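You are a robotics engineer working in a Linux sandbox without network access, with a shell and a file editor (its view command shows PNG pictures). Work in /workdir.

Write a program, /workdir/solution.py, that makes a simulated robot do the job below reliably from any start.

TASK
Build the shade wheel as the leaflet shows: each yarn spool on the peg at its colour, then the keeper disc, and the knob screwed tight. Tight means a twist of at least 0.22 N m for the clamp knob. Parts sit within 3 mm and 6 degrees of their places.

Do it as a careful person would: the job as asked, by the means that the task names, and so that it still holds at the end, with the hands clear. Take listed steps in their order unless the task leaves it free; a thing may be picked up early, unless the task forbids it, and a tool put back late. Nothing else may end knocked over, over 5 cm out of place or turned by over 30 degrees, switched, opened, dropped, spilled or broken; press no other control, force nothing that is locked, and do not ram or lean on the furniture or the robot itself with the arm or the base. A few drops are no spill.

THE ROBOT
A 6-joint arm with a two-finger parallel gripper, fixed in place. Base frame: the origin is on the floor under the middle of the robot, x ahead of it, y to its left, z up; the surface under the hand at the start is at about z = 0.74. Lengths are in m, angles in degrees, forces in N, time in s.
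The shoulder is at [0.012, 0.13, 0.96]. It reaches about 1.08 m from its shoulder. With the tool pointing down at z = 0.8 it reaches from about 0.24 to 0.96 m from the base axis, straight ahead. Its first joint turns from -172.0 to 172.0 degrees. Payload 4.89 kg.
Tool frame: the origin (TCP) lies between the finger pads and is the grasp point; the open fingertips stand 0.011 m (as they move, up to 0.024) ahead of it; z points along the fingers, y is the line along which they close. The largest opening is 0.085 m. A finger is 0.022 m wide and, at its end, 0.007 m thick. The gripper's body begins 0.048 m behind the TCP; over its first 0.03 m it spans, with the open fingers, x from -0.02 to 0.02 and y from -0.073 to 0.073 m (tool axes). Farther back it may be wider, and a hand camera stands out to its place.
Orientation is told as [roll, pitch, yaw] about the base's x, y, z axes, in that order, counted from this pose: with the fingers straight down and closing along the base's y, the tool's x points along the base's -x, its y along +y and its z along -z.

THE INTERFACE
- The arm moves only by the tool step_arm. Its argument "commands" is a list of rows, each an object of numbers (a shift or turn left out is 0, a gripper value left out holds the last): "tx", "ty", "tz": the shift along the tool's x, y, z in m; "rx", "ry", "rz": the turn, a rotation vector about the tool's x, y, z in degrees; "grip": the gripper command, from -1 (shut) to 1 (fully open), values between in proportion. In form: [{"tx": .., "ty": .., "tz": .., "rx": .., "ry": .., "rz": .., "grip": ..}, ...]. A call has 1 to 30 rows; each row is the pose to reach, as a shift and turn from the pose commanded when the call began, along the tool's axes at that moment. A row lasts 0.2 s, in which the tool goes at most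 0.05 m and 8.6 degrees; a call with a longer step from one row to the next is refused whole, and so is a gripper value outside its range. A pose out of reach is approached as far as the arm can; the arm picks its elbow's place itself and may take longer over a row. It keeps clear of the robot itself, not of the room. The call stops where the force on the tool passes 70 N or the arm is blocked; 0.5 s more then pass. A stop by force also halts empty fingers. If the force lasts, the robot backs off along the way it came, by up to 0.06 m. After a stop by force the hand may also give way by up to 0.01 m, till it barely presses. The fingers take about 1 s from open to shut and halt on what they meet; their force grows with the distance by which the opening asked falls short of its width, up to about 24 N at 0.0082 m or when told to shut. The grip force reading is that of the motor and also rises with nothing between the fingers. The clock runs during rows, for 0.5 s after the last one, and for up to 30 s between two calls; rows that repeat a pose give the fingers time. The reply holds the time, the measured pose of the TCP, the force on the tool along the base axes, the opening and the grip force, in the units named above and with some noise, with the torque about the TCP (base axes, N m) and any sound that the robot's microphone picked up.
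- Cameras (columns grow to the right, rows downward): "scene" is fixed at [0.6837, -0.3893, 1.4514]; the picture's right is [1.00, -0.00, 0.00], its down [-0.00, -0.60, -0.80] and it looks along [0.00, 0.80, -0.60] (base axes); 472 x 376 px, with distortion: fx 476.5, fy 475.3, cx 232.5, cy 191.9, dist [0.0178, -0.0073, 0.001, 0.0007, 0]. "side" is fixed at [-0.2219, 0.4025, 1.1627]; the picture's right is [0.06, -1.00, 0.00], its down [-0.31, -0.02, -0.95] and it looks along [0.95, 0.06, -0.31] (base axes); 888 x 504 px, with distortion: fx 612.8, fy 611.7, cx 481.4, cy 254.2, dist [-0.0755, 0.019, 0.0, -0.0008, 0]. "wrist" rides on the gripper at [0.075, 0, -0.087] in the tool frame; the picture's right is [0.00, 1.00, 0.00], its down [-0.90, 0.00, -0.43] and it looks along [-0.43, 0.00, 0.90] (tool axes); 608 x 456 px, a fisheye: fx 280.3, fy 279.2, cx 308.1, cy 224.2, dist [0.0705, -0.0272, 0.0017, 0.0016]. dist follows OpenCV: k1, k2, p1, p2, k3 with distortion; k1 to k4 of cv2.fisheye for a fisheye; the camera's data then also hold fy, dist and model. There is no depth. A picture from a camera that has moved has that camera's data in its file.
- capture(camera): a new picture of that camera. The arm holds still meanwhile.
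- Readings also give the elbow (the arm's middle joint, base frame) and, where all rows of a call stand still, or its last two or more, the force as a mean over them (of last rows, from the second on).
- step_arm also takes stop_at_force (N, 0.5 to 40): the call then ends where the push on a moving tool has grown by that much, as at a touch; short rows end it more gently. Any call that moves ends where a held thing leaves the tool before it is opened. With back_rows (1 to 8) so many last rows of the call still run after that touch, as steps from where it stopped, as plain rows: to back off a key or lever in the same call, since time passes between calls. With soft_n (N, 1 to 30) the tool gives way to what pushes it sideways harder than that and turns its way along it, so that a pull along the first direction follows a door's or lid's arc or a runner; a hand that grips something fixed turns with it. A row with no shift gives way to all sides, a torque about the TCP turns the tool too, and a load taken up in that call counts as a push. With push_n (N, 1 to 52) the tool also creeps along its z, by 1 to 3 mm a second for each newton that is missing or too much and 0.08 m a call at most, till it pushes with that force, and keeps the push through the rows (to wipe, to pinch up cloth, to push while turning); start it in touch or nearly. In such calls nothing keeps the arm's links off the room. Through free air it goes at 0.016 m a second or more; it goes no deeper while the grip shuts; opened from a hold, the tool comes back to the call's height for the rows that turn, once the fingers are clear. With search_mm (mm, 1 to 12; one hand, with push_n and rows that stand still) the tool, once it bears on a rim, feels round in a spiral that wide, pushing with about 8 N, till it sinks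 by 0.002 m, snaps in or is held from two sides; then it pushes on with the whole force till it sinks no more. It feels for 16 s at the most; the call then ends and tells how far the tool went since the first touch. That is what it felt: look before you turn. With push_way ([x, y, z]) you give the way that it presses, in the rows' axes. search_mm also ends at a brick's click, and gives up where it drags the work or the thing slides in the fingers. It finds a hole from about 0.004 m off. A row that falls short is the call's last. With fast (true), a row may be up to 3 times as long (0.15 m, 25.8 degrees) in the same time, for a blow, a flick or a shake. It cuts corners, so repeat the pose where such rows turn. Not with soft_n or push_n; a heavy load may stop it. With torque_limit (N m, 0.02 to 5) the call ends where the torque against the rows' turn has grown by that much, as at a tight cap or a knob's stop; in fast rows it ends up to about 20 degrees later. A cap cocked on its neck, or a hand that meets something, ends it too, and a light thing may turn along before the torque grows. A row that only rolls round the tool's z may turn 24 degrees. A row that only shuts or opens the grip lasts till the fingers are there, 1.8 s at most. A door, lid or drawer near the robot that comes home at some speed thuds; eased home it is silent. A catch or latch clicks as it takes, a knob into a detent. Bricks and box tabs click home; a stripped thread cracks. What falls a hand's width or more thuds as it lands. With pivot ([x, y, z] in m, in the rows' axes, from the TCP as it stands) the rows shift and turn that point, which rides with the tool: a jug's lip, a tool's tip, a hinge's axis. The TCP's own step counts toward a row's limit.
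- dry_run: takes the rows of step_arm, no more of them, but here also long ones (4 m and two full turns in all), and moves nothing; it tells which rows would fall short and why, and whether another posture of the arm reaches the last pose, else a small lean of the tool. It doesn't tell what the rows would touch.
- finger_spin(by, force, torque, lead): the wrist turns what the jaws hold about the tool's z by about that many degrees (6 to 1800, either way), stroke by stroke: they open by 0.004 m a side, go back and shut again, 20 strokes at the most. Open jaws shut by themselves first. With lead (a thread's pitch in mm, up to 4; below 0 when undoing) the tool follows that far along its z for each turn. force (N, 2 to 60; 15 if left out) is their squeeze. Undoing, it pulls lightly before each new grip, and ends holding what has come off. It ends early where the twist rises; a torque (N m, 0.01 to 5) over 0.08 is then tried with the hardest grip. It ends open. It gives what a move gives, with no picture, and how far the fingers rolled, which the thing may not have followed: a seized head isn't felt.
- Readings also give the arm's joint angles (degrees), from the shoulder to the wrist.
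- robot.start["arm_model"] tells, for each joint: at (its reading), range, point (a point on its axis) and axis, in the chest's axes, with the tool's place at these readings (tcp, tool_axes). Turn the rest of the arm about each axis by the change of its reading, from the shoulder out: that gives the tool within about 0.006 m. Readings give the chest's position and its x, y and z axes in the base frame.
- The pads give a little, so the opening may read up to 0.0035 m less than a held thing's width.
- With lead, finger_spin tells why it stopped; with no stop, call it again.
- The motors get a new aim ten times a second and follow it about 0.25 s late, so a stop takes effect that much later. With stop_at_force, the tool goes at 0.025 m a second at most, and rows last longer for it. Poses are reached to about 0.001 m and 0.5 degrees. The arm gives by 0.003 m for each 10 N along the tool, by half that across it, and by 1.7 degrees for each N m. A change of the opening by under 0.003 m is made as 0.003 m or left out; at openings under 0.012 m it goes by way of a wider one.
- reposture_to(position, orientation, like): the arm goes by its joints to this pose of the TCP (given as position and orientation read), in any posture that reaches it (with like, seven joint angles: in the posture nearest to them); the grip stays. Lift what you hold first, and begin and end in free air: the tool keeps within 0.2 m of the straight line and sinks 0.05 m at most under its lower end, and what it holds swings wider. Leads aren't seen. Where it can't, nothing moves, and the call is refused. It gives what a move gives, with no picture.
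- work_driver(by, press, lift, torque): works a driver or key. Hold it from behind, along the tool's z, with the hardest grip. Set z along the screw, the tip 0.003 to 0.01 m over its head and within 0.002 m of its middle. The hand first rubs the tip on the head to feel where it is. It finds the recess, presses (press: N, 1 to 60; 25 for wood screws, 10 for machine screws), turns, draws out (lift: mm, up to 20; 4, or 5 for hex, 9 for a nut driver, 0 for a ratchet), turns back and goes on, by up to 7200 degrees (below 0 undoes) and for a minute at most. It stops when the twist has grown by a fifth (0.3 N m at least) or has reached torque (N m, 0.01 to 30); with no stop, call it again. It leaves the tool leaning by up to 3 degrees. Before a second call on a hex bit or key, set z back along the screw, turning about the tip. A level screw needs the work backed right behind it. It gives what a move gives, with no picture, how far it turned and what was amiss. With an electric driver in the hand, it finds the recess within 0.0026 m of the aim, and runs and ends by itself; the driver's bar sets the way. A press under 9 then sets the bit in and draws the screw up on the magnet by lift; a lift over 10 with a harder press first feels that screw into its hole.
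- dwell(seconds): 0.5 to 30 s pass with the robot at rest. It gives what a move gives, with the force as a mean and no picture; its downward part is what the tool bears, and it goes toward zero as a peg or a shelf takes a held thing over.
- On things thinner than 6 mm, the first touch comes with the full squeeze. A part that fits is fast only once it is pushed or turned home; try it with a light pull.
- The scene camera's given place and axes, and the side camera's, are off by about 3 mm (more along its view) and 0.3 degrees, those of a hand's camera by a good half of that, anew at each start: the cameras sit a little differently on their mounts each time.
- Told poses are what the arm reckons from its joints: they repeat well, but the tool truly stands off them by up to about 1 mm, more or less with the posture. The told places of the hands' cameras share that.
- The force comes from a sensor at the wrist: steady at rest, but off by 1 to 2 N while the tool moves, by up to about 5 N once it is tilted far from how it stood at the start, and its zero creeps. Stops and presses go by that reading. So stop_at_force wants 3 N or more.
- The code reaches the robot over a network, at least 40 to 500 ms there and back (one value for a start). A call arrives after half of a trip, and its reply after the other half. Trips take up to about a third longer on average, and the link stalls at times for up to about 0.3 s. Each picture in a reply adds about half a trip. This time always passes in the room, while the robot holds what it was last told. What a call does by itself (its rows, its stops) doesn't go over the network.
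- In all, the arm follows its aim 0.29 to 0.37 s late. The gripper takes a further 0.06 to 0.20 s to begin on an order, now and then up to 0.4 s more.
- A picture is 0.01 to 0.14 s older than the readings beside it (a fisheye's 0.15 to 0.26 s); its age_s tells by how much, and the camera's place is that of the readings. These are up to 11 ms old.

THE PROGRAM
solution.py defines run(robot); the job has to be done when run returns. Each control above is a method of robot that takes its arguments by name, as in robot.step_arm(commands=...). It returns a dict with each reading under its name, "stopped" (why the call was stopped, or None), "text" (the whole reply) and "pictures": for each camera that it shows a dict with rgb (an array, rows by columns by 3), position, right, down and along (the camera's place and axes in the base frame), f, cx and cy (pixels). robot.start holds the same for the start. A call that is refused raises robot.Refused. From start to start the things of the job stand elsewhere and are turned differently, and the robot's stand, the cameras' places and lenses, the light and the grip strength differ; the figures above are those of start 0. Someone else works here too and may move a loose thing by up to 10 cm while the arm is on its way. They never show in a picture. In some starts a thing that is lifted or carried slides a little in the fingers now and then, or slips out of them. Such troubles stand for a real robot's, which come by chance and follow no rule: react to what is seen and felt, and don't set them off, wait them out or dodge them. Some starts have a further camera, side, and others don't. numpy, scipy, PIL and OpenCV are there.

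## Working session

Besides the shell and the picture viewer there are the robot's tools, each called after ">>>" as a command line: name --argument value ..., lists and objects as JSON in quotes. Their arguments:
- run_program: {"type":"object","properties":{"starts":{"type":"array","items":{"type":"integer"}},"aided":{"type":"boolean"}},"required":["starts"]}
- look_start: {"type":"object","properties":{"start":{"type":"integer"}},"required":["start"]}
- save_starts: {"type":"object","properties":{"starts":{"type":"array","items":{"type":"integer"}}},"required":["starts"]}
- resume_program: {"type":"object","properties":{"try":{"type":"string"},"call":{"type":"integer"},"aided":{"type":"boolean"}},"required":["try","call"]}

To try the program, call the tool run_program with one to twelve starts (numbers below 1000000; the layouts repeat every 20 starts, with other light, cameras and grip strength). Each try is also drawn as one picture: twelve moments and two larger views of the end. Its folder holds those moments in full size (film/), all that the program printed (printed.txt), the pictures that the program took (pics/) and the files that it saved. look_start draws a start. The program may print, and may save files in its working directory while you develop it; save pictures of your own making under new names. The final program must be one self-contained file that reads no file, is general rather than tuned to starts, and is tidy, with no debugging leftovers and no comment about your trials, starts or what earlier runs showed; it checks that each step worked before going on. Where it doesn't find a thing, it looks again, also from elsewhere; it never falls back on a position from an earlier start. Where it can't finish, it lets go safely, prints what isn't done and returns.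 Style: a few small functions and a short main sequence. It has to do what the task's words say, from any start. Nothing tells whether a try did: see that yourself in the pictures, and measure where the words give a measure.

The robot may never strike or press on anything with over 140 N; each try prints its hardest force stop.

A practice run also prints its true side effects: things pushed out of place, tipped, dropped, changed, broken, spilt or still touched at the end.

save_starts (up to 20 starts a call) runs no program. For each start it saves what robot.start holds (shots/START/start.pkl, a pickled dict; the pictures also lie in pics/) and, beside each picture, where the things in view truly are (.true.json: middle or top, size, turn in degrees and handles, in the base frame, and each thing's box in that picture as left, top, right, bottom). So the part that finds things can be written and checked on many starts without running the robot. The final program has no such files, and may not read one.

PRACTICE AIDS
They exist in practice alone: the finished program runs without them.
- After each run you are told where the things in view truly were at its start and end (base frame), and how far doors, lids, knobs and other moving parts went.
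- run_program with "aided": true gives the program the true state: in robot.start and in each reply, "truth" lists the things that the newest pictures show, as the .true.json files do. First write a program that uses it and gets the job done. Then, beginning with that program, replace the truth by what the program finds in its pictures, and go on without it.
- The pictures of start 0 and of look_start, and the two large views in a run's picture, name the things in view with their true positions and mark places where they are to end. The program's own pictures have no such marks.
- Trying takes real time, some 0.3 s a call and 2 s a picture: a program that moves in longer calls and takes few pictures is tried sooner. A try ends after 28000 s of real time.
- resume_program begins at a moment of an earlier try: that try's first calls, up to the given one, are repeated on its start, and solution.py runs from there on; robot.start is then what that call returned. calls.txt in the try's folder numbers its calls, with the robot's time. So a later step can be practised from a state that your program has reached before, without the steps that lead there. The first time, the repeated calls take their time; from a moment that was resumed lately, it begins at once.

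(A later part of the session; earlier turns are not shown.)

```bash
cd /workdir && cat mk.sh && wc -l part1.py part2.py dbg.py && cat part1.py
```

```text
#!/bin/sh
cd /workdir; if [ "$1" = final ]; then cat part1.py part2.py > solution.py; else cat part1.py part2.py dbg.py > solution.py; fi; python -m py_compile solution.py && wc -l solution.py
  367 part1.py
  483 part2.py
   78 dbg.py
  928 total
"""Build the shade wheel: nine yarn spools on their pegs, the keeper disc, the clamp knob.

Parts are found by colour and measured by fitting their outlines to the hand camera's
pictures. Lengths are in m and angles in degrees, in the robot's base frame.
"""
from itertools import combinations, product
from typing import NamedTuple

import cv2
import numpy as np
from scipy.ndimage import binary_fill_holes, map_coordinates
from scipy.spatial.transform import Rotation

# ---------------------------------------------------------------- the things of the job

# The leaflet's order of work, which is also the order round the rim, anticlockwise.
COLOURS = ("red", "orange", "yellow", "green", "teal", "blue", "purple", "pink", "brown")

# Least and most hue, least and most chroma, in logarithmic opponent colours.
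TINTS = {"red": (14, 43, 0.42, 9), "orange": (48, 69, 0.58, 9), "yellow": (75, 100, 0.55, 9),
         "green": (120, 170, 0.24, 9), "teal": (203, 230, 0.37, 9), "blue": (238, 272, 0.30, 9),
         "purple": (280, 320, 0.22, 9), "pink": (335, 370, 0.33, 9), "brown": (32, 59, 0.19, 0.58),
         "disc": (62, 82, 0.25, 0.62)}

TABLE_Z = 0.74
BOARD_HEIGHT, WHEEL_HEIGHT, WHEEL_RADIUS = 0.009, 0.0245, 0.11
RIM_INNER, RIM_OUTER, RIM_HALF_ANGLE = 0.0907, 0.1056, 17.65
PEG_CIRCLE, PEG_HEIGHT, COLUMN_HEIGHT, STUD_HEIGHT = 0.070, 0.036, 0.0455, 0.0835
LEAFLET_WIDTH, LEAFLET_LENGTH, LEAFLET_LEAN = 0.42, 0.30, 30


class Shape(NamedTuple):
    """A turned part, about its middle."""
    radius: float
    half_height: float
    grip_width: float
    grip_back: float  # how far the TCP stays short of the middle
    rings: tuple  # its profile, as (radius, height)


SPOOL = Shape(0.018, 0.0225, 0.036, 0.0135, ((0.0163, -0.0205), (0.018, -0.017), (0.018, 0.017), (0.0163, 0.0205)))
DISC = Shape(0.062, 0.0115, 0.032, 0.0195, ((0.062, -0.0065),))
KNOB = Shape(0.018, 0.0135, 0.036, 0.0155, ((0.010, -0.0135), (0.0173, -0.0053), (0.0173, 0.0114), (0.010, 0.0135)))
BORE_RADIUS = 0.0043
SHAPES = {**dict.fromkeys(COLOURS, SPOOL), "disc": DISC, "knob": KNOB}

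# ---------------------------------------------------------------- geometry

UP = np.array([0.0, 0.0, 1.0])


class Pose(NamedTuple):
    """A place and the three axes, as columns. A part's axis is its z."""
    p: np.ndarray
    R: np.ndarray

    @property
    def z(self):
        return self.R[:, 2]

    def __matmul__(self, other):
        return Pose(self.p + self.R @ other.p, self.R @ other.R)

    def inverse(self):
        return Pose(-self.R.T @ self.p, self.R.T)

    def shifted(self, by):
        return Pose(self.p + by, self.R)

    def nudged(self, step):
        """Shifted by step[:3] and turned by step[3:] (radians), along its own axes."""
        return self @ Pose(step[:3], Rotation.from_rotvec(step[3:]).as_matrix())

    def place(self, points):
        return self.p + points @ self.R.T


def turn(axis, degrees):
    return Rotation.from_euler(axis, degrees, degrees=True).as_matrix()


def heading(degrees):
    angle = np.radians(degrees)
    return np.stack([np.cos(angle), np.sin(angle), 0 * angle], -1)


def bearing(vector):
    return np.degrees(np.arctan2(vector[1], vector[0]))


def unit(vectors):
    return vectors / (np.linalg.norm(vectors, axis=-1, keepdims=True) + 1e-12)


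def angle_between(a, b):
    return np.degrees(np.arccos(np.clip(a @ b, -1, 1)))


def tipped(tilt, towards):
    """Axes whose z is tipped from upright towards a bearing, and whose y stays level."""
    return turn("z", towards) @ turn("y", tilt)


# ---------------------------------------------------------------- pictures

OPPONENT = np.array([[1, -1, 0], [1, 1, -2]]).T / np.sqrt([2, 6])
WARM_WHITE = np.array([0.06, 0.12])


class View:
    """A picture with its camera, corrected by the mount's error and the light's colour."""

    def __init__(self, picture, mount=np.zeros(6), white=WARM_WHITE):
        self.picture = picture
        axes = np.column_stack([picture[k] for k in ("right", "down", "along")])
        self.camera = Pose(np.array(picture["position"]), axes).nudged(mount)
        self.rgb = cv2.GaussianBlur(picture["rgb"].astype(np.float32), (0, 0), 0.7)
        self.tint = np.log(self.rgb + 6) @ OPPONENT - white
        self.hue = np.degrees(np.arctan2(self.tint[..., 1], self.tint[..., 0]))
        self.chroma = np.linalg.norm(self.tint, axis=2)
        self.brightness = self.rgb.max(2) / np.percentile(self.rgb.max(2), 80)
        self.masks = {"dark": -np.log(self.brightness + 0.05), "paper": np.log(self.rgb.min(2) + 40)}

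    def project(self, points):
        pic, k = self.picture, self.picture["dist"]
        x, y, z = np.moveaxis((points - self.camera.p) @ self.camera.R, -1, 0)
        if pic["model"] == "fisheye":
            r = np.hypot(x, y) + 1e-12
            theta = np.minimum(np.arctan2(r, z), 1.5)
            scale = theta * np.polyval([*k[::-1], 1], theta ** 2) / r
        else:
            z = np.maximum(z, 1e-3)
            scale = np.polyval([k[1], k[0], 1], np.minimum((x * x + y * y) / z ** 2, 1.5)) / z
        return np.stack([pic["f"] * x * scale + pic["cx"], pic["fy"] * y * scale + pic["cy"]], -1)

    def ray(self, pixel):
        """The line of sight through a pixel of the hand camera."""
        pic = self.picture
        lens = np.array([[pic["f"], 0, pic["cx"]], [0, pic["fy"], pic["cy"]], [0, 0, 1]])
        x, y = cv2.fisheye.undistortPoints(np.array([[pixel]], float), lens, np.array(pic["dist"]))[0, 0]
        return self.camera.R @ unit(np.array([x, y, 1]))

    def mask(self, name):
        """1 where a pixel has the colour of that part, else 0."""
        if name not in self.masks:
            if name == "knob":
                found = (self.brightness < 0.42) & (self.chroma < 0.2)
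            else:
                low, high, least, most = TINTS[name]
                found = ((self.hue - low) % 360 < high - low) & (self.chroma > least) & (self.chroma < most)
            self.masks[name] = cv2.medianBlur(found.astype(np.uint8), 3).astype(np.float32)
        return self.masks[name]


def sample(image, pixels):
    """The image's values at these (column, row) places; zero outside it."""
    if image.ndim == 3:
        return np.stack([sample(layer, pixels) for layer in np.moveaxis(image, 2, 0)], -1)
    return map_coordinates(image, [pixels[..., 1], pixels[..., 0]], order=1)


# ---------------------------------------------------------------- fitting outlines to pictures

def silhouette(view, pose, rings):
    """Points spread along the outline of these rings, with the outward normals in the picture."""
    circle = heading(np.arange(0, 360, 7.5))
    points = pose.place(np.vstack([r * circle + h * UP for r, h in rings]))
    pixels = view.project(points)
    hull = cv2.convexHull(pixels.astype(np.float32), returnPoints=False).ravel()
    hull = np.append(hull, hull[0])
    sides = np.diff(pixels[hull], axis=0)
    run = np.append(0, np.cumsum(np.linalg.norm(sides, axis=1)))
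    count = int(max(rings)[0] / 0.0003)
    at = (np.arange(count) + 0.5) / count * run[-1]
    along = unit(sides[np.clip(np.searchsorted(run, at) - 1, 0, len(sides) - 1)])
    spread = np.stack([np.interp(at, run, coordinate) for coordinate in points[hull].T], 1)
    return spread, along[:, ::-1] * [1, -1]


def part_outline(view, name, pose):
    """Yields (colour, points, normals): the part's silhouette and the dark bore in its facing end."""
    shape = SHAPES[name]
    yield "dark" if shape is KNOB else name, *silhouette(view, pose, shape.rings)
    facing = unit(view.camera.p - pose.p) @ pose.z
    if shape is not KNOB and abs(facing) > 0.55:
        yield "dark", *silhouette(view, pose, [(BORE_RADIUS, shape.half_height * np.sign(facing))])


def wheel_outline(view, pose):
    """Yields (colour, points, normals) for the borders of the nine fields on the rim."""
    arc = heading(np.linspace(-15.5, 15.5, 10))
    radii = np.linspace(RIM_INNER + 0.003, RIM_OUTER - 0.003, 5)[:, None]
    left, right = heading(RIM_HALF_ANGLE), heading(-RIM_HALF_ANGLE)
    border = np.vstack([RIM_INNER * arc, RIM_OUTER * arc, radii * left, radii * right])
    along = np.vstack([np.cross(UP, arc), -np.cross(UP, arc), [left] * 5, [-right] * 5])
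    for k, colour in enumerate(COLOURS):
        field = Pose(pose.p, pose.R @ turn("z", 40 * k))
        points = field.place(border)
        tangents = unit(view.project(field.place(border + 1e-4 * along)) - view.project(points))
        yield colour, points, tangents[:, ::-1] * [1, -1]


def leaflet_outline(view, pose):
    """Yields (colour, points, normals) for the sheet's four edges."""
    corners = pose.place(np.array([(0, -1, 0), (0, 1, 0), (0, 1, 1), (0, -1, 1)]) * [0, LEAFLET_WIDTH / 2, LEAFLET_LENGTH])
    for start, end in zip(corners, np.roll(corners, -1, axis=0)):
        points = np.linspace(start, end, 30)[1:-1]
        tangents = unit(view.project(points + 1e-4 * (end - start)) - view.project(points))
        yield "paper", points, tangents[:, ::-1] * [1, -1]


def outline(view, name, pose):
    if name in SHAPES:
        return part_outline(view, name, pose)
    return wheel_outline(view, pose) if name == "wheel" else leaflet_outline(view, pose)


def edge_offsets(view, colour, points, normals, reach):
    """How many pixels out along each normal the colour's edge lies; nan where there is none."""
    steps = np.arange(-reach - 2.5, reach + 2.6, 0.5)
    lines = view.project(points)[:, None] + steps[:, None] * normals[:, None]
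    rgb, mask = sample(view.rgb, lines), sample(view.mask(colour), lines)
    slope = np.linalg.norm(rgb[:, 5:-3] - rgb[:, 3:-5], axis=2)
    strength = slope * (mask[:, :-8] - mask[:, 8:])
    best, rows = strength[:, 1:-1].argmax(1) + 1, np.arange(len(points))
    before, peak, after = (slope[rows, best + i] for i in (-1, 0, 1))
    between = np.clip((after - before) / np.maximum(4 * peak - 2 * before - 2 * after, 1e-6), -2, 2)
    in_picture = (rgb[:, [0, -1]].max(2) > 0).all(1)
    return np.where((strength[rows, best] > 2.5) & in_picture, steps[best + 4] + between / 2, np.nan)


def edge_equations(views, name, pose, reach):
    """The edges' offsets, and how they change with the part's pose and the camera's mount."""
    slopes, offsets = [], []
    for view in views:
        for colour, points, normals in outline(view, name, pose):
            moved = view.project(points[:, None] + 1e-5 * np.eye(3)) - view.project(points)[:, None]
            gain = np.einsum("nij,nj->ni", moved, normals) / 1e-5
            by_pose, by_mount = (np.hstack([gain @ R, np.cross(points - p, gain) @ R]) for p, R in (pose, view.camera))
            slopes.append(np.hstack([by_pose, -by_mount]))
            offsets.append(edge_offsets(view, colour, points, normals, reach))
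    return np.vstack(slopes), np.concatenate(offsets)


def robust_step(slopes, offsets, gone, slack, noise):
    """The least-squares step, heedless of stray edges, that keeps gone + step within the slack."""
    seen = ~np.isnan(offsets)
    slopes, offsets, step = slopes[seen, :len(slack)] * slack, offsets[seen], np.zeros(len(slack))
    for spread in (3, 2, 1, 1, 1):
        weighted = slopes.T / (1 + ((offsets - slopes @ step) / (spread * noise)) ** 2) ** 2
        step = np.linalg.solve(weighted @ slopes + np.eye(len(slack)), weighted @ offsets - gone / slack)
    return step * slack


def leeway(mm, degrees):
    """How far a pose may be off along and about its own three axes."""
    return np.append(np.array(mm) / 1000, np.radians(degrees)) + 1e-7


def fit(views, name, pose, slack, reaches=(8, 5, 3, 2, 2)):
    """The pose that puts the outline on the pictures' edges, and the share of it that is on them."""
    gone = np.zeros(6)
    for reach in reaches:
        step = robust_step(*edge_equations(views, name, pose, reach), gone, slack, noise=0.4 * reach)
        pose, gone = pose.nudged(step), gone + step
    return pose, np.mean(np.abs(edge_equations(views, name, pose, 2)[1]) < 1)


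def best_fit(views, name, starts, slack, **options):
    return max((fit(views, name, start, slack, **options) for start in starts), key=lambda found: found[1])


def calibrate(pictures, wheel, white):
    """The hand camera's mounting error and the wheel's pose, from pictures of its rim."""
    slack = np.append(leeway([20, 20, 20], [0, 0, 10]), leeway([3, 3, 3], [0.3, 0.3, 0.3]))
    gone = np.zeros(12)
    for reach in (12, 8, 5, 3, 2, 2):
        views = [View(picture, gone[6:], white) for picture in pictures]
        step = robust_step(*edge_equations(views, "wheel", wheel, reach), gone, slack, noise=0.4 * reach)
        wheel, gone = wheel.nudged(step[:6]), gone + step
    return gone[6:], wheel


# ---------------------------------------------------------------- finding things

def spot_wheel(views):
    """Roughly where the rim's nine colours lie in their order, or None."""
    cell, face = 0.004, TABLE_Z + BOARD_HEIGHT + WHEEL_HEIGHT
    grid = np.stack(np.meshgrid(np.arange(-0.3, 1.2, cell), np.arange(-1, 1, cell), face, indexing="ij"), -1)[:, :, 0]
    maps = np.max([[sample(view.mask(colour), pixels) for colour in COLOURS]
                   for view, pixels in ((view, view.project(grid)) for view in views)], 0)
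    maps = [cv2.GaussianBlur(layer, (0, 0), 1.5) for layer in maps]
    best, pose = 3.0, None
    for yaw in range(0, 360, 4):
        fields = heading(yaw + 40 * np.arange(9))[:, :2] * (RIM_INNER + RIM_OUTER) / 2 / cell
        votes = sum(np.roll(layer, -np.round(field).astype(int), (0, 1)) for layer, field in zip(maps, fields))
        if votes.max() > best:
            best, pose = votes.max(), Pose(grid.reshape(-1, 3)[votes.argmax()], turn("z", yaw))
    return pose


def face_white(picture, wheel):
    """The colour of the light, from the wheel's white face."""
    view = View(picture, white=0)
    return np.median(sample(view.tint, view.project(wheel.p + 0.05 * heading(np.arange(0, 360, 5)))), 0)


def spot_leaflet(view, wheel):
    """Roughly where a white sheet stands behind the wheel: the middle of its foot, y along it, z up its face."""
    inside, outside = (
        np.array([(0, side * (LEAFLET_WIDTH / 2 + out), z) for side in (-1, 1) for z in np.linspace(0.02, 0.28, 10)]
                 + [(0, y, z) for z in (-out, LEAFLET_LENGTH + out) for y in np.linspace(-0.19, 0.19, 14)])
        for out in (-0.006, 0.01))
    offsets = np.array(list(product(np.arange(0.1, 0.36, 0.007), np.arange(-0.15, 0.15, 0.01), [-0.03])))
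    white, best, pose = view.mask("paper"), -np.inf, None
    for yaw in bearing(wheel.p) + np.arange(-60, 61, 2):
        feet, axes = wheel.p + offsets @ turn("z", yaw).T, tipped(LEAFLET_LEAN, yaw)
        paper, beside = (sample(white, view.project(feet[:, None] + edge @ axes.T)) for edge in (inside, outside))
        score = (np.clip(paper - beside, -0.2, 0.2) * (beside > 0) * (paper > np.median(white))).mean(1)
        if score.max() > best:
            best, pose = score.max(), Pose(feet[score.argmax()], axes)
    return pose


def measure_leaflet(views, rough):
    starts = [rough.shifted(turn("z", bearing(rough.z)) @ [x, y, 0]) for x in (-0.015, 0, 0.015) for y in (-0.02, 0, 0.02)]
    return best_fit(views, "leaflet", starts, leeway([10, 10, 3], [2, 1, 2]), reaches=(12, 8, 5, 3, 2))[0]


def sightings(view, name):
    """Lines of sight to the patches that have the part's colour and about its width."""
    patches = binary_fill_holes(cv2.morphologyEx(view.mask(name), cv2.MORPH_CLOSE, np.ones((3, 3))))
    depth = cv2.distanceTransform(patches.astype(np.uint8), cv2.DIST_L2, 5)
    count, labels = cv2.connectedComponents((depth > 3.5).astype(np.uint8))
    for label in range(1, count):
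        rows, columns = np.nonzero(labels == label)
        thickness = depth[rows, columns]
        middle = thickness > 0.7 * thickness.max()
        ray = view.ray((columns[middle].mean(), rows[middle].mean()))
        distance = (view.camera.p[2] - TABLE_Z - 0.03) / max(-ray[2], 0.01)
        if 0.55 < thickness.max() * distance / view.picture["f"] / SHAPES[name].radius < 1.5:
            yield ray


def crossings(views, name):
    """The places on the table where lines of sight to the part meet, with the views that share them."""
    lines = [(view, ray) for view in views for ray in sightings(view, name)]
    places = []
    for pair in combinations(lines, 2):
        if angle_between(pair[0][1], pair[1][1]) < 8 or pair[0][0] is pair[1][0]:
            continue
        across = [np.eye(3) - np.outer(ray, ray) for _, ray in pair]
        point = np.linalg.solve(sum(across), sum(a @ view.camera.p for a, (view, _) in zip(across, pair)))
        seen_in = [view for view, ray in lines
                   if np.linalg.norm(np.cross(point - view.camera.p, ray)) < 0.4 * SHAPES[name].radius]
        if len(seen_in) > 1 and -0.4 * SHAPES[name].radius < point[2] - TABLE_Z < 0.15 and all(np.linalg.norm(point - p) > 0.02 for p, _ in places):
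            places.append((point, seen_in))
    return places


def measure_part(views, name, point):
    """The pose of a part seen at this point, upright, leaning or lying, and how well it fits."""
    upright = fit(views, name, Pose(point, np.eye(3)), leeway([10, 10, 10], [0, 0, 0]))
    tilts = (0, 15) if name == "disc" else (0, 25, 90)
    starts = [Pose(point, tipped(tilt, towards)) for tilt in tilts for towards in range(0, 360, 60 if tilt else 360)]
    free = best_fit(views, name, starts, leeway([10, 10, 10], [20, 20, 0]))
    return free if angle_between(free[0].z, UP) > 6 and free[1] > upright[1] + 0.04 else upright
```

```bash
cd /workdir && cat part2.py
```

```text
# ---------------------------------------------------------------- the arm

DOWN = np.diag([-1.0, 1.0, -1.0])  # the tool's axes with the fingers straight down
SHOULDER = np.array([0.06, 0.0, 0.96])  # where the first two joint axes meet
CARRY_Z = TABLE_Z + 0.17  # from this height on, what the hand holds clears the stud
FINGER_GAP = 0.0055  # between an open finger and the part
THREAD_PITCH, TORQUE = 1.25, 0.33  # mm, and N m: half as much again as counts as tight


class Setback(Exception):
    """A step that did not work."""


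def azimuth(point):
    return bearing(point - SHOULDER)


def posture(tool):
    """The tool's place, its lean as a rotation vector, and its yaw within a half turn of the arm's."""
    rotation = Rotation.from_matrix(tool.R @ DOWN)
    _, _, z, w = rotation.as_quat()
    yaw = azimuth(tool.p) + (np.degrees(2 * np.arctan2(z, w)) - azimuth(tool.p) + 180) % 360 - 180
    lean = rotation * Rotation.from_euler("z", -yaw, degrees=True)
    return np.array([*tool.p, *lean.as_rotvec(degrees=True), yaw])


def way(start, goal, pace):
    """Poses along the straight line from start to goal, at most a pace and 8 degrees apart."""
    a, b = posture(start), posture(goal)
    turning = np.linalg.norm(b[3:6] - a[3:6]) + abs(b[6] - a[6])
    count = 1 + int(max(np.linalg.norm(b[:3] - a[:3]) / pace, turning / 8))
    return [Pose(at[:3], Rotation.from_rotvec(at[3:6], degrees=True).as_matrix() @ turn("z", at[6]) @ DOWN)
            for at in np.linspace(a, b, count + 1)[1:]]


def reachable(tool):
    """Whether the two long links span the way from the shoulder to the wrist."""
    centre = tool.p - 0.242 * tool.z - SHOULDER
    normal = heading(bearing(centre) + np.degrees(np.arccos(0.133 / max(np.hypot(*centre[:2]), 0.133))))
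    return 0.3 < np.linalg.norm(centre + 0.1 * unit(np.cross(normal, tool.z)) - 0.133 * normal) < 0.808


def drawn_back(tool, height=CARRY_Z):
    """The pose backed off along the tool's axis to at least that height."""
    return tool.shifted(tool.z * max(height - tool.p[2], 0) / tool.z[2])


class Arm:
    """The robot, moved by poses of its tool."""

    def __init__(self, robot):
        self.robot = robot
        self.note(robot.start)

    def note(self, reading):
        """Keeps a reply's readings and tells why its call was stopped, if it was."""
        axes = Rotation.from_euler("xyz", reading["orientation"], degrees=True).as_matrix() @ DOWN
        self.tool, self.reading = Pose(np.array(reading["position"]), axes), reading
        return reading["stopped"]

    def push(self, goal, pace, **options):
        """Goes towards the goal; tells why it stopped on the way, if it did."""
        poses = [self.tool, *way(self.tool, goal, pace)]
        for first in range(0, len(poses) - 1, 20):
            steps = [poses[first].inverse() @ pose for pose in poses[first + 1:first + 21]]
            rows = [dict(zip(("tx", "ty", "tz", "rx", "ry", "rz"),
                             map(float, (*step.p, *Rotation.from_matrix(step.R).as_rotvec(degrees=True)))))
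                    for step in steps]
            if self.note(self.robot.step_arm(commands=rows, **options)):
                return self.reading["stopped"]
        return None

    def move(self, goal, pace=0.04, **options):
        if self.push(goal, pace, **options):
            raise Setback(self.reading["stopped"])

    def travel(self, goal):
        """Draws back to the carrying height and crosses over to the goal, which is at least as high."""
        if self.tool.p[2] < CARRY_Z - 0.003:
            self.move(drawn_back(self.tool), pace=0.02)
        self.move(goal)

    def grip(self, opening):
        self.note(self.robot.step_arm(commands=[{"grip": 2 * opening / 0.085 - 1}]))

    def picture(self):
        self.note(self.robot.dwell(seconds=0.5))
        return self.robot.capture(camera="wrist")["pictures"]["wrist"]


# ---------------------------------------------------------------- what is where

class Job:
    """The arm, and what is known of the things on the table."""

    def __init__(self, robot):
        self.arm = Arm(robot)
        self.mount, self.white = np.zeros(6), WARM_WHITE
        self.wheel = self.leaflet = None
        self.overview = []  # views of the whole board
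        self.loose = {}  # the poses of the parts that lie about
        self.seated = []
        self.held = self.hold = None  # the part in the hand, and its pose in the tool's frame

    def look(self):
        return View(self.arm.picture(), self.mount, self.white)

    def seat(self, name):
        """Where the part is to end."""
        if name in COLOURS:
            foot = PEG_CIRCLE * heading(40 * COLOURS.index(name))
        else:
            foot = UP * (COLUMN_HEIGHT + (2 * DISC.half_height if name == "knob" else 0))
        return self.wheel @ Pose(foot + SHAPES[name].half_height * UP, np.eye(3))


def vantage(point, height, aside=0.0, yaw=0.0, roll=0.0):
    """A pose within reach from which the hand camera sees the point."""
    facing = turn("z", azimuth(point))
    axes = facing @ turn("y", -10) @ turn("x", roll) @ turn("z", yaw) @ DOWN
    distance = max(np.hypot(*(point - SHOULDER)[:2]) - 0.04, 0.38)
    poses = [Pose(SHOULDER * [1, 1, 0] + facing @ [d, aside, height], axes) for d in np.arange(distance, 0.37, -0.01)]
    return next(filter(reachable, poses), poses[-1])


def look_from(job, pose):
    job.arm.travel(pose)
    return job.look()


def track_wheel(job, views):
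    """Refines the wheel's pose; tells whether these views show it about there."""
    pose, support = fit(views, "wheel", job.wheel, leeway([5, 5, 0], [0, 0, 3]))
    if support > 0.3:
        job.wheel = pose
    return support > 0.3


def find_wheel(job):
    """Finds the wheel, and measures the light's colour and the hand camera's mount on it."""
    hint = spot_wheel([View(job.arm.robot.capture(camera="scene")["pictures"]["scene"])])
    for place in ([hint.p] if hint else []) + [SHOULDER + 0.65 * heading(a) for a in (0, 40, 80, -40, -80)]:
        view = look_from(job, vantage(place, CARRY_Z + 0.14))
        wheel = spot_wheel([view])
        if wheel is None:
            continue
        poses = [vantage(wheel.p, CARRY_Z, yaw=yaw) for yaw in (-80, 80)]
        poses += [vantage(wheel.p, CARRY_Z + 0.03, aside=-0.003 * roll, roll=roll) for roll in (30, -30)]
        pictures = [view.picture] + [look_from(job, pose).picture for pose in poses]
        job.white = face_white(pictures[-1], wheel)
        job.mount, job.wheel = calibrate(pictures, wheel, job.white)
        if track_wheel(job, [View(picture, job.mount, job.white) for picture in pictures]):
            return
    raise Setback("the wheel is not to be seen")


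def can_rest(job, point):
    """Whether a part could lie there, unlike its picture on the leaflet."""
    off = point - job.wheel.p
    return off[2] + WHEEL_HEIGHT < 0.04 or np.hypot(*off[:2]) < WHEEL_RADIUS + 0.02


def recognise(job, views, name):
    """The part's pose, if these views show it where it last was or anywhere else."""
    last = job.loose.get(name)
    for places in ([(last.p, views)] if last else [], crossings(views, name)):
        found = [measure_part(seen_in, name, point) for point, seen_in in places if can_rest(job, point)]
        pose, support = max(found, key=lambda item: item[1], default=(None, 0))
        if support > 0.65:
            # A spool's ends look alike. One that lies is taken to have toppled away from the wheel.
            top = 2 * UP + (last.z if last else unit(pose.p - job.wheel.p))
            axis = -pose.z if name in COLOURS and pose.z @ top < 0 else pose.z
            return Pose(pose.p, tipped(angle_between(axis, UP), bearing(axis)))
    return None


def note_parts(job, views):
    """Notes the loose parts that these views show, and returns them."""
    seen = {name: pose for name in SHAPES if name not in job.seated and (pose := recognise(job, views, name))}
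    job.loose.update(seen)
    return seen


def survey(job, spread=0.2, nearer=0.11):
    """Looks over the board from three places."""
    outward = heading(azimuth(job.wheel.p))
    places = job.wheel.p - nearer * outward + np.outer([-spread, 0, spread], np.cross(UP, outward))
    views = [look_from(job, vantage(place, CARRY_Z + 0.12)) for place in places]
    note_parts(job, views)
    return views


def locate(job, name):
    """Measures the part from two places close by. If it is not there, searches ever more widely."""
    for search in (None, (0.2, 0.11), (0.42, 0.08), (0.1, -0.02), (0.25, 0.3)):
        if search:
            survey(job, *search)
        if name in job.loose:
            place = job.loose[name].p
            views = [look_from(job, vantage(place, max(CARRY_Z, place[2] + 0.125), aside)) for aside in (-0.055, 0.055)]
            if np.hypot(*(place - job.wheel.p)[:2]) < WHEEL_RADIUS:
                track_wheel(job, views)
            if name in note_parts(job, views):
                return job.loose[name]
            del job.loose[name]
    raise Setback("it is not to be seen")


# ---------------------------------------------------------------- room for the hand

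def hand_spheres(opening):
    """The hand as spheres (x, y, z, radius) in the tool's frame."""
    finger = [(x, out, z, 0.004) for x in (-0.007, 0, 0.007)
              for out, z in ((0.004, 0.018), (0.004, 0.004), (0.01, 0.012), (0.01, 0), (0.01, -0.012))]
    finger += [(x, 0.018, z, 0.012) for x in (-0.008, 0.008) for z in (-0.033, -0.055)]
    fingers = [(x, side * (opening / 2 + out), z, r) for x, out, z, r in finger for side in (-1, 1)]
    body = [(0, -0.02, -0.068, 0.02), (0, 0.02, -0.068, 0.02), (0, 0, -0.1, 0.038), (0, 0, -0.14, 0.038),
            (0, 0, -0.2, 0.06), (0, 0, -0.26, 0.07), (0.081, 0, -0.102, 0.022), (-0.043, 0, -0.101, 0.024)]
    return np.array(fingers + body)


def obstacles(job, but):
    """Everything on the board but one part, as cylinders: middles, axes, radii and half heights."""
    parts = {**job.loose, **{name: job.seat(name) for name in job.seated}}
    solids = [(pose.p, pose.z, *SHAPES[name][:2]) for name, pose in parts.items() if name != but]
    posts = [(np.zeros(3), WHEEL_RADIUS, -WHEEL_HEIGHT), (np.zeros(3), 0.012, COLUMN_HEIGHT), (np.zeros(3), 0.004, STUD_HEIGHT)]
    posts += [(PEG_CIRCLE * heading(40 * k), 0.004, PEG_HEIGHT) for k in range(9)]
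    solids += [(job.wheel.place(foot + height / 2 * UP), UP, radius, abs(height) / 2) for foot, radius, height in posts]
    return [np.array(column) for column in zip(*solids)]


def clearance(job, solids, points, radii):
    """The least gap between these spheres and the cylinders or the leaflet."""
    middles, axes, widths, halves = solids
    offsets = points[:, None] - middles
    along = (offsets * axes).sum(2)
    beyond = np.stack([np.linalg.norm(offsets - along[..., None] * axes, axis=2) - widths, np.abs(along) - halves])
    to_solids = np.linalg.norm(np.maximum(beyond, 0), axis=0).min(1)
    sheet = job.leaflet.inverse().place(points) - [0.1, 0, LEAFLET_LENGTH / 2]
    to_sheet = np.linalg.norm(np.maximum(np.abs(sheet) - [0.1, LEAFLET_WIDTH / 2, LEAFLET_LENGTH / 2], 0), axis=1)
    return np.min(np.minimum(to_solids, to_sheet) - radii)


def best_approach(job, name, part, holds, margin=0.001):
    """The roomiest (tool pose, hold) that has the part at this pose in one of these holds, or None."""
    solids, hand = obstacles(job, but=name), hand_spheres(SHAPES[name].grip_width + 2 * FINGER_GAP)
    floor, best, choice = job.wheel.p[2] - WHEEL_HEIGHT + 0.0015, -np.inf, None
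    for hold, spin in product(holds, range(0, 360, 10)):
        tool = Pose(part.p, part.R @ turn("z", spin)) @ hold.inverse()
        lean = angle_between(tool.z, -UP)
        off_the_board = np.hypot(*(tool.p - 0.2 * tool.z - job.wheel.p)[:2]) > 0.35
        if lean > (30 if off_the_board else 58) or np.min(tool.place(hand[:, :3])[:, 2] - hand[:, 3]) < floor:
            continue
        start, twist = drawn_back(tool), abs(posture(tool)[6] - azimuth(tool.p))
        if twist < 140 and reachable(tool) and reachable(start):
            gap = min(clearance(job, solids, tool.place(hand[:, :3]) + t * (start.p - tool.p), hand[:, 3]) for t in (0, 0.15, 0.4, 1))
            merit = 1000 * min(gap, 0.02) - twist / 30 - lean / 5
            if gap > margin and merit > best:
                best, choice = merit, (tool, hold)
    return choice


def plan_grasp(job, name, part, tilts=(0, 12, 22, 45, 90, 75, 105, 65, 115, 135)):
    """A grasp as near to the part's own axis, and as deep, as reach and room allow; or None."""
    for margin, tilt, shallow in product((0.005, 0.001), tilts, (0, 0.002, 0.004)):
        holds = [Pose((SHAPES[name].grip_back + shallow) * UP, DOWN @ turn("y", t)) for t in {tilt, -tilt}]
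        if grasp := best_approach(job, name, part, holds, margin):
            return grasp
    return None


def bare_spots(job, name):
    """Places round the wheel with room for the part, those first that look most like the bare board."""
    floor, radius = job.wheel.p - WHEEL_HEIGHT * UP, SHAPES[name].radius
    circle, solids = heading(np.arange(0, 360, 10)), obstacles(job, but=name)
    ranked = []
    for spot in floor + np.vstack([distance * circle for distance in (0.18, 0.22, 0.26, 0.3)]):
        if clearance(job, solids, np.array([spot + 0.015 * UP]), radius) > 0.035:
            blemish = min(np.percentile(np.linalg.norm(
                sample(view.tint, view.project(spot + (radius + 0.025) * circle))
                - np.median(sample(view.tint, view.project(floor + 0.125 * circle)), 0), axis=1), 85) for view in job.overview)
            ranked.append((blemish + 0.2 * np.linalg.norm(spot - floor), spot))
    return [spot for _, spot in sorted(ranked, key=lambda item: item[0])[:25]]


def plan_rest(job):
    """Where and how to set the held part down: upright if the hold allows, else so that it can be stood up."""
    name, shape = job.held, SHAPES[job.held]
    spots = bare_spots(job, name)
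    rests = [(Pose(spot + shape.half_height * UP, np.eye(3)), 0) for spot in spots]
    rests += [(Pose(spot + shape.radius * UP, tipped(90, towards)), 45) for spot in spots for towards in range(0, 360, 30)]
    for part, next_tilt in rests:
        approach = best_approach(job, name, part, [job.hold])
        if approach and plan_grasp(job, name, part, [next_tilt]):
            return approach[0]
    raise Setback("there is no room to set it down")


# ---------------------------------------------------------------- handling the parts

def still_held(job):
    return job.held is not None and abs(job.arm.reading["grip_width"] - SHAPES[job.held].grip_width) < 0.005


def measure_hold(job, view):
    """Measures how the part sits between the fingers; tells whether the view shows that clearly."""
    if not still_held(job):
        raise Setback("it slipped from the fingers")
    tool = job.arm.tool
    starts = [(tool @ job.hold).shifted(-slid * UP) for slid in (0, 0.005, 0.01)]
    pose, support = best_fit([view], job.held, starts, leeway([4, 0.5, 4], [0.5, 5, 0]))
    if support > 0.5:
        job.hold = tool.inverse() @ pose
    return support > 0.5


def pick(job, name, part):
    """Takes the part up; tells whether it is held along its axis."""
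    arm, grasp = job.arm, plan_grasp(job, name, part)
    if grasp is None:
        survey(job)
        raise Setback("there is no room to grasp it")
    tool, hold = grasp
    arm.travel(drawn_back(tool))
    arm.grip(SHAPES[name].grip_width + 2 * FINGER_GAP)
    arm.move(tool.shifted(-0.065 * tool.z), pace=0.02)
    seen, support = fit([job.look()], name, part, leeway([1.5, 1.5, 1.5], [0, 0, 0]))
    if support < 0.55:
        raise Setback("it has moved")
    arm.move(tool.shifted(seen.p - part.p), pace=0.005, stop_at_force=7)
    arm.grip(0)
    job.held, job.hold = name, hold
    if not still_held(job):
        raise Setback("the fingers missed it")
    arm.move(drawn_back(arm.tool), pace=0.02)
    return angle_between(hold.z, -UP) < 1


def let_go(job):
    """Opens the fingers and draws them back."""
    arm, name = job.arm, job.held
    job.loose[name], job.held = arm.tool @ job.hold, None
    arm.grip(SHAPES[name].grip_width + 2 * FINGER_GAP)
    arm.move(drawn_back(arm.tool), pace=0.02)


def set_down(job):
    """Frees the hand: what it still holds is lowered onto a bare spot until it touches."""
    arm = job.arm
    if not still_held(job):
        job.held = None
        arm.grip(0.06)
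        return
    tool = plan_rest(job)
    arm.travel(drawn_back(tool))
    measure_hold(job, job.look())
    tool = plan_rest(job)
    arm.travel(drawn_back(tool))
    arm.move(tool.shifted(-0.045 * tool.z), pace=0.02)
    arm.move(tool.shifted(0.008 * UP), pace=0.005, stop_at_force=7)
    if not arm.push(tool.shifted(-0.014 * UP), pace=0.002, stop_at_force=4) or not still_held(job):
        raise Setback("it did not come to rest")
    let_go(job)


def slip_on(job):
    """Lowers the held part over its peg or the stud."""
    arm, name = job.arm, job.held
    depth = (PEG_HEIGHT if name in COLOURS else STUD_HEIGHT) + job.wheel.p[2] - job.seat(name).p[2] + SHAPES[name].half_height
    for _ in range(3):
        approach = best_approach(job, name, job.seat(name), [job.hold])
        if approach is None:
            raise Setback("there is no room at its seat")
        axes = (approach[0] @ job.hold).R
        arm.travel(drawn_back(approach[0]))
        view = job.look()
        if not measure_hold(job, view):
            raise Setback("it sits askew in the fingers")
        if not track_wheel(job, [view]):
            find_wheel(job)
            continue
        goal = Pose(job.seat(name).p, axes) @ job.hold.inverse()
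        above = goal.shifted((depth + 0.006) * UP)
        arm.move(above, pace=0.005, stop_at_force=7)
        arm.move(above)
        if name == "knob":
            arm.push(goal.shifted(0.005 * UP), pace=0.002, stop_at_force=4)
            arm.push(arm.tool, pace=0.002, push_n=5)
        else:
            arm.push(goal.shifted(-0.003 * UP), pace=0.002, stop_at_force=5)
        short = arm.tool.p[2] - goal.p[2]
        if still_held(job) and short < depth - 0.004:
            return
    raise Setback("it does not go on")


def start_thread(job):
    """Presses the held knob onto the stud and turns it until the thread has taken."""
    arm = job.arm
    knob = arm.tool @ job.hold
    room = posture(arm.tool)[6] - azimuth(arm.tool.p) + 140
    arm.push(Pose(knob.p, turn("z", -min(room, 140)) @ knob.R) @ job.hold.inverse(), pace=0.002, push_n=5, torque_limit=0.15)


def is_seated(job, name, part):
    """Whether the part stands on its seat; for the knob, anywhere on the thread above it."""
    off = part.p - job.seat(name).p
    return np.hypot(*off[:2]) < 0.003 and abs(off[2]) < (0.011 if name == "knob" else 0.003) and angle_between(part.z, UP) < 6


def mount(job, name):
    """Brings one part to its seat, by way of the board where it cannot be taken along its axis."""
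    setbacks = 0
    for _ in range(14):
        try:
            set_down(job)
            part = locate(job, name)
            if is_seated(job, name, part):
                return
            if pick(job, name, part):
                slip_on(job)
                if name == "knob":
                    start_thread(job)
                let_go(job)
        except Setback as setback:
            print(f"{name}: {setback}")
            setbacks += 1
            if setbacks > 6:
                break
    raise Setback(f"the {name} part could not be put on")


def spin_down(job):
    """Spins the knob down the stud; tells whether the twist rose to the torque wanted."""
    arm = job.arm
    tool = Pose(np.append(job.wheel.p[:2], job.loose["knob"].p[2] + KNOB.grip_back), turn("z", azimuth(job.wheel.p)) @ DOWN)
    arm.grip(KNOB.grip_width + 2 * FINGER_GAP)
    look_from(job, drawn_back(tool))
    arm.move(tool, pace=0.005, stop_at_force=7)
    for _ in range(4):
        if arm.note(arm.robot.finger_spin(by=720, lead=THREAD_PITCH, torque=TORQUE)):
            break
    tight = "torque asked for" in (arm.reading["stopped"] or "")
    arm.grip(0.06)
    return tight


def tighten(job):
    """Screws the knob tight, and sees that it has come down on the disc."""
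    for _ in range(3):
        tight = spin_down(job)
        if np.linalg.norm(locate(job, "knob").p - job.seat("knob").p) < 0.003 and tight:
            return
    raise Setback("the knob did not come tight on the disc")


def withdraw(job):
    """Sets down what the hand may still hold, and lifts the hand clear."""
    try:
        set_down(job)
        job.arm.travel(vantage(job.arm.tool.p, CARRY_Z + 0.1))
    except (Setback, job.arm.robot.Refused) as setback:
        print("The hand is not clear:", setback)


def run(robot):
    job = Job(robot)
    try:
        find_wheel(job)
        job.overview = survey(job)
        job.leaflet = measure_leaflet(job.overview, spot_leaflet(View(robot.start["pictures"]["scene"]), job.wheel))
        for name in SHAPES:
            mount(job, name)
            if name == "knob":
                tighten(job)
            del job.loose[name]
            job.seated.append(name)
        print("The shade wheel is built and its knob is tight.")
    except (Setback, robot.Refused) as setback:
        print(f"Stopped: {setback}. Not done:", ", ".join(name for name in SHAPES if name not in job.seated))
    withdraw(job)
```

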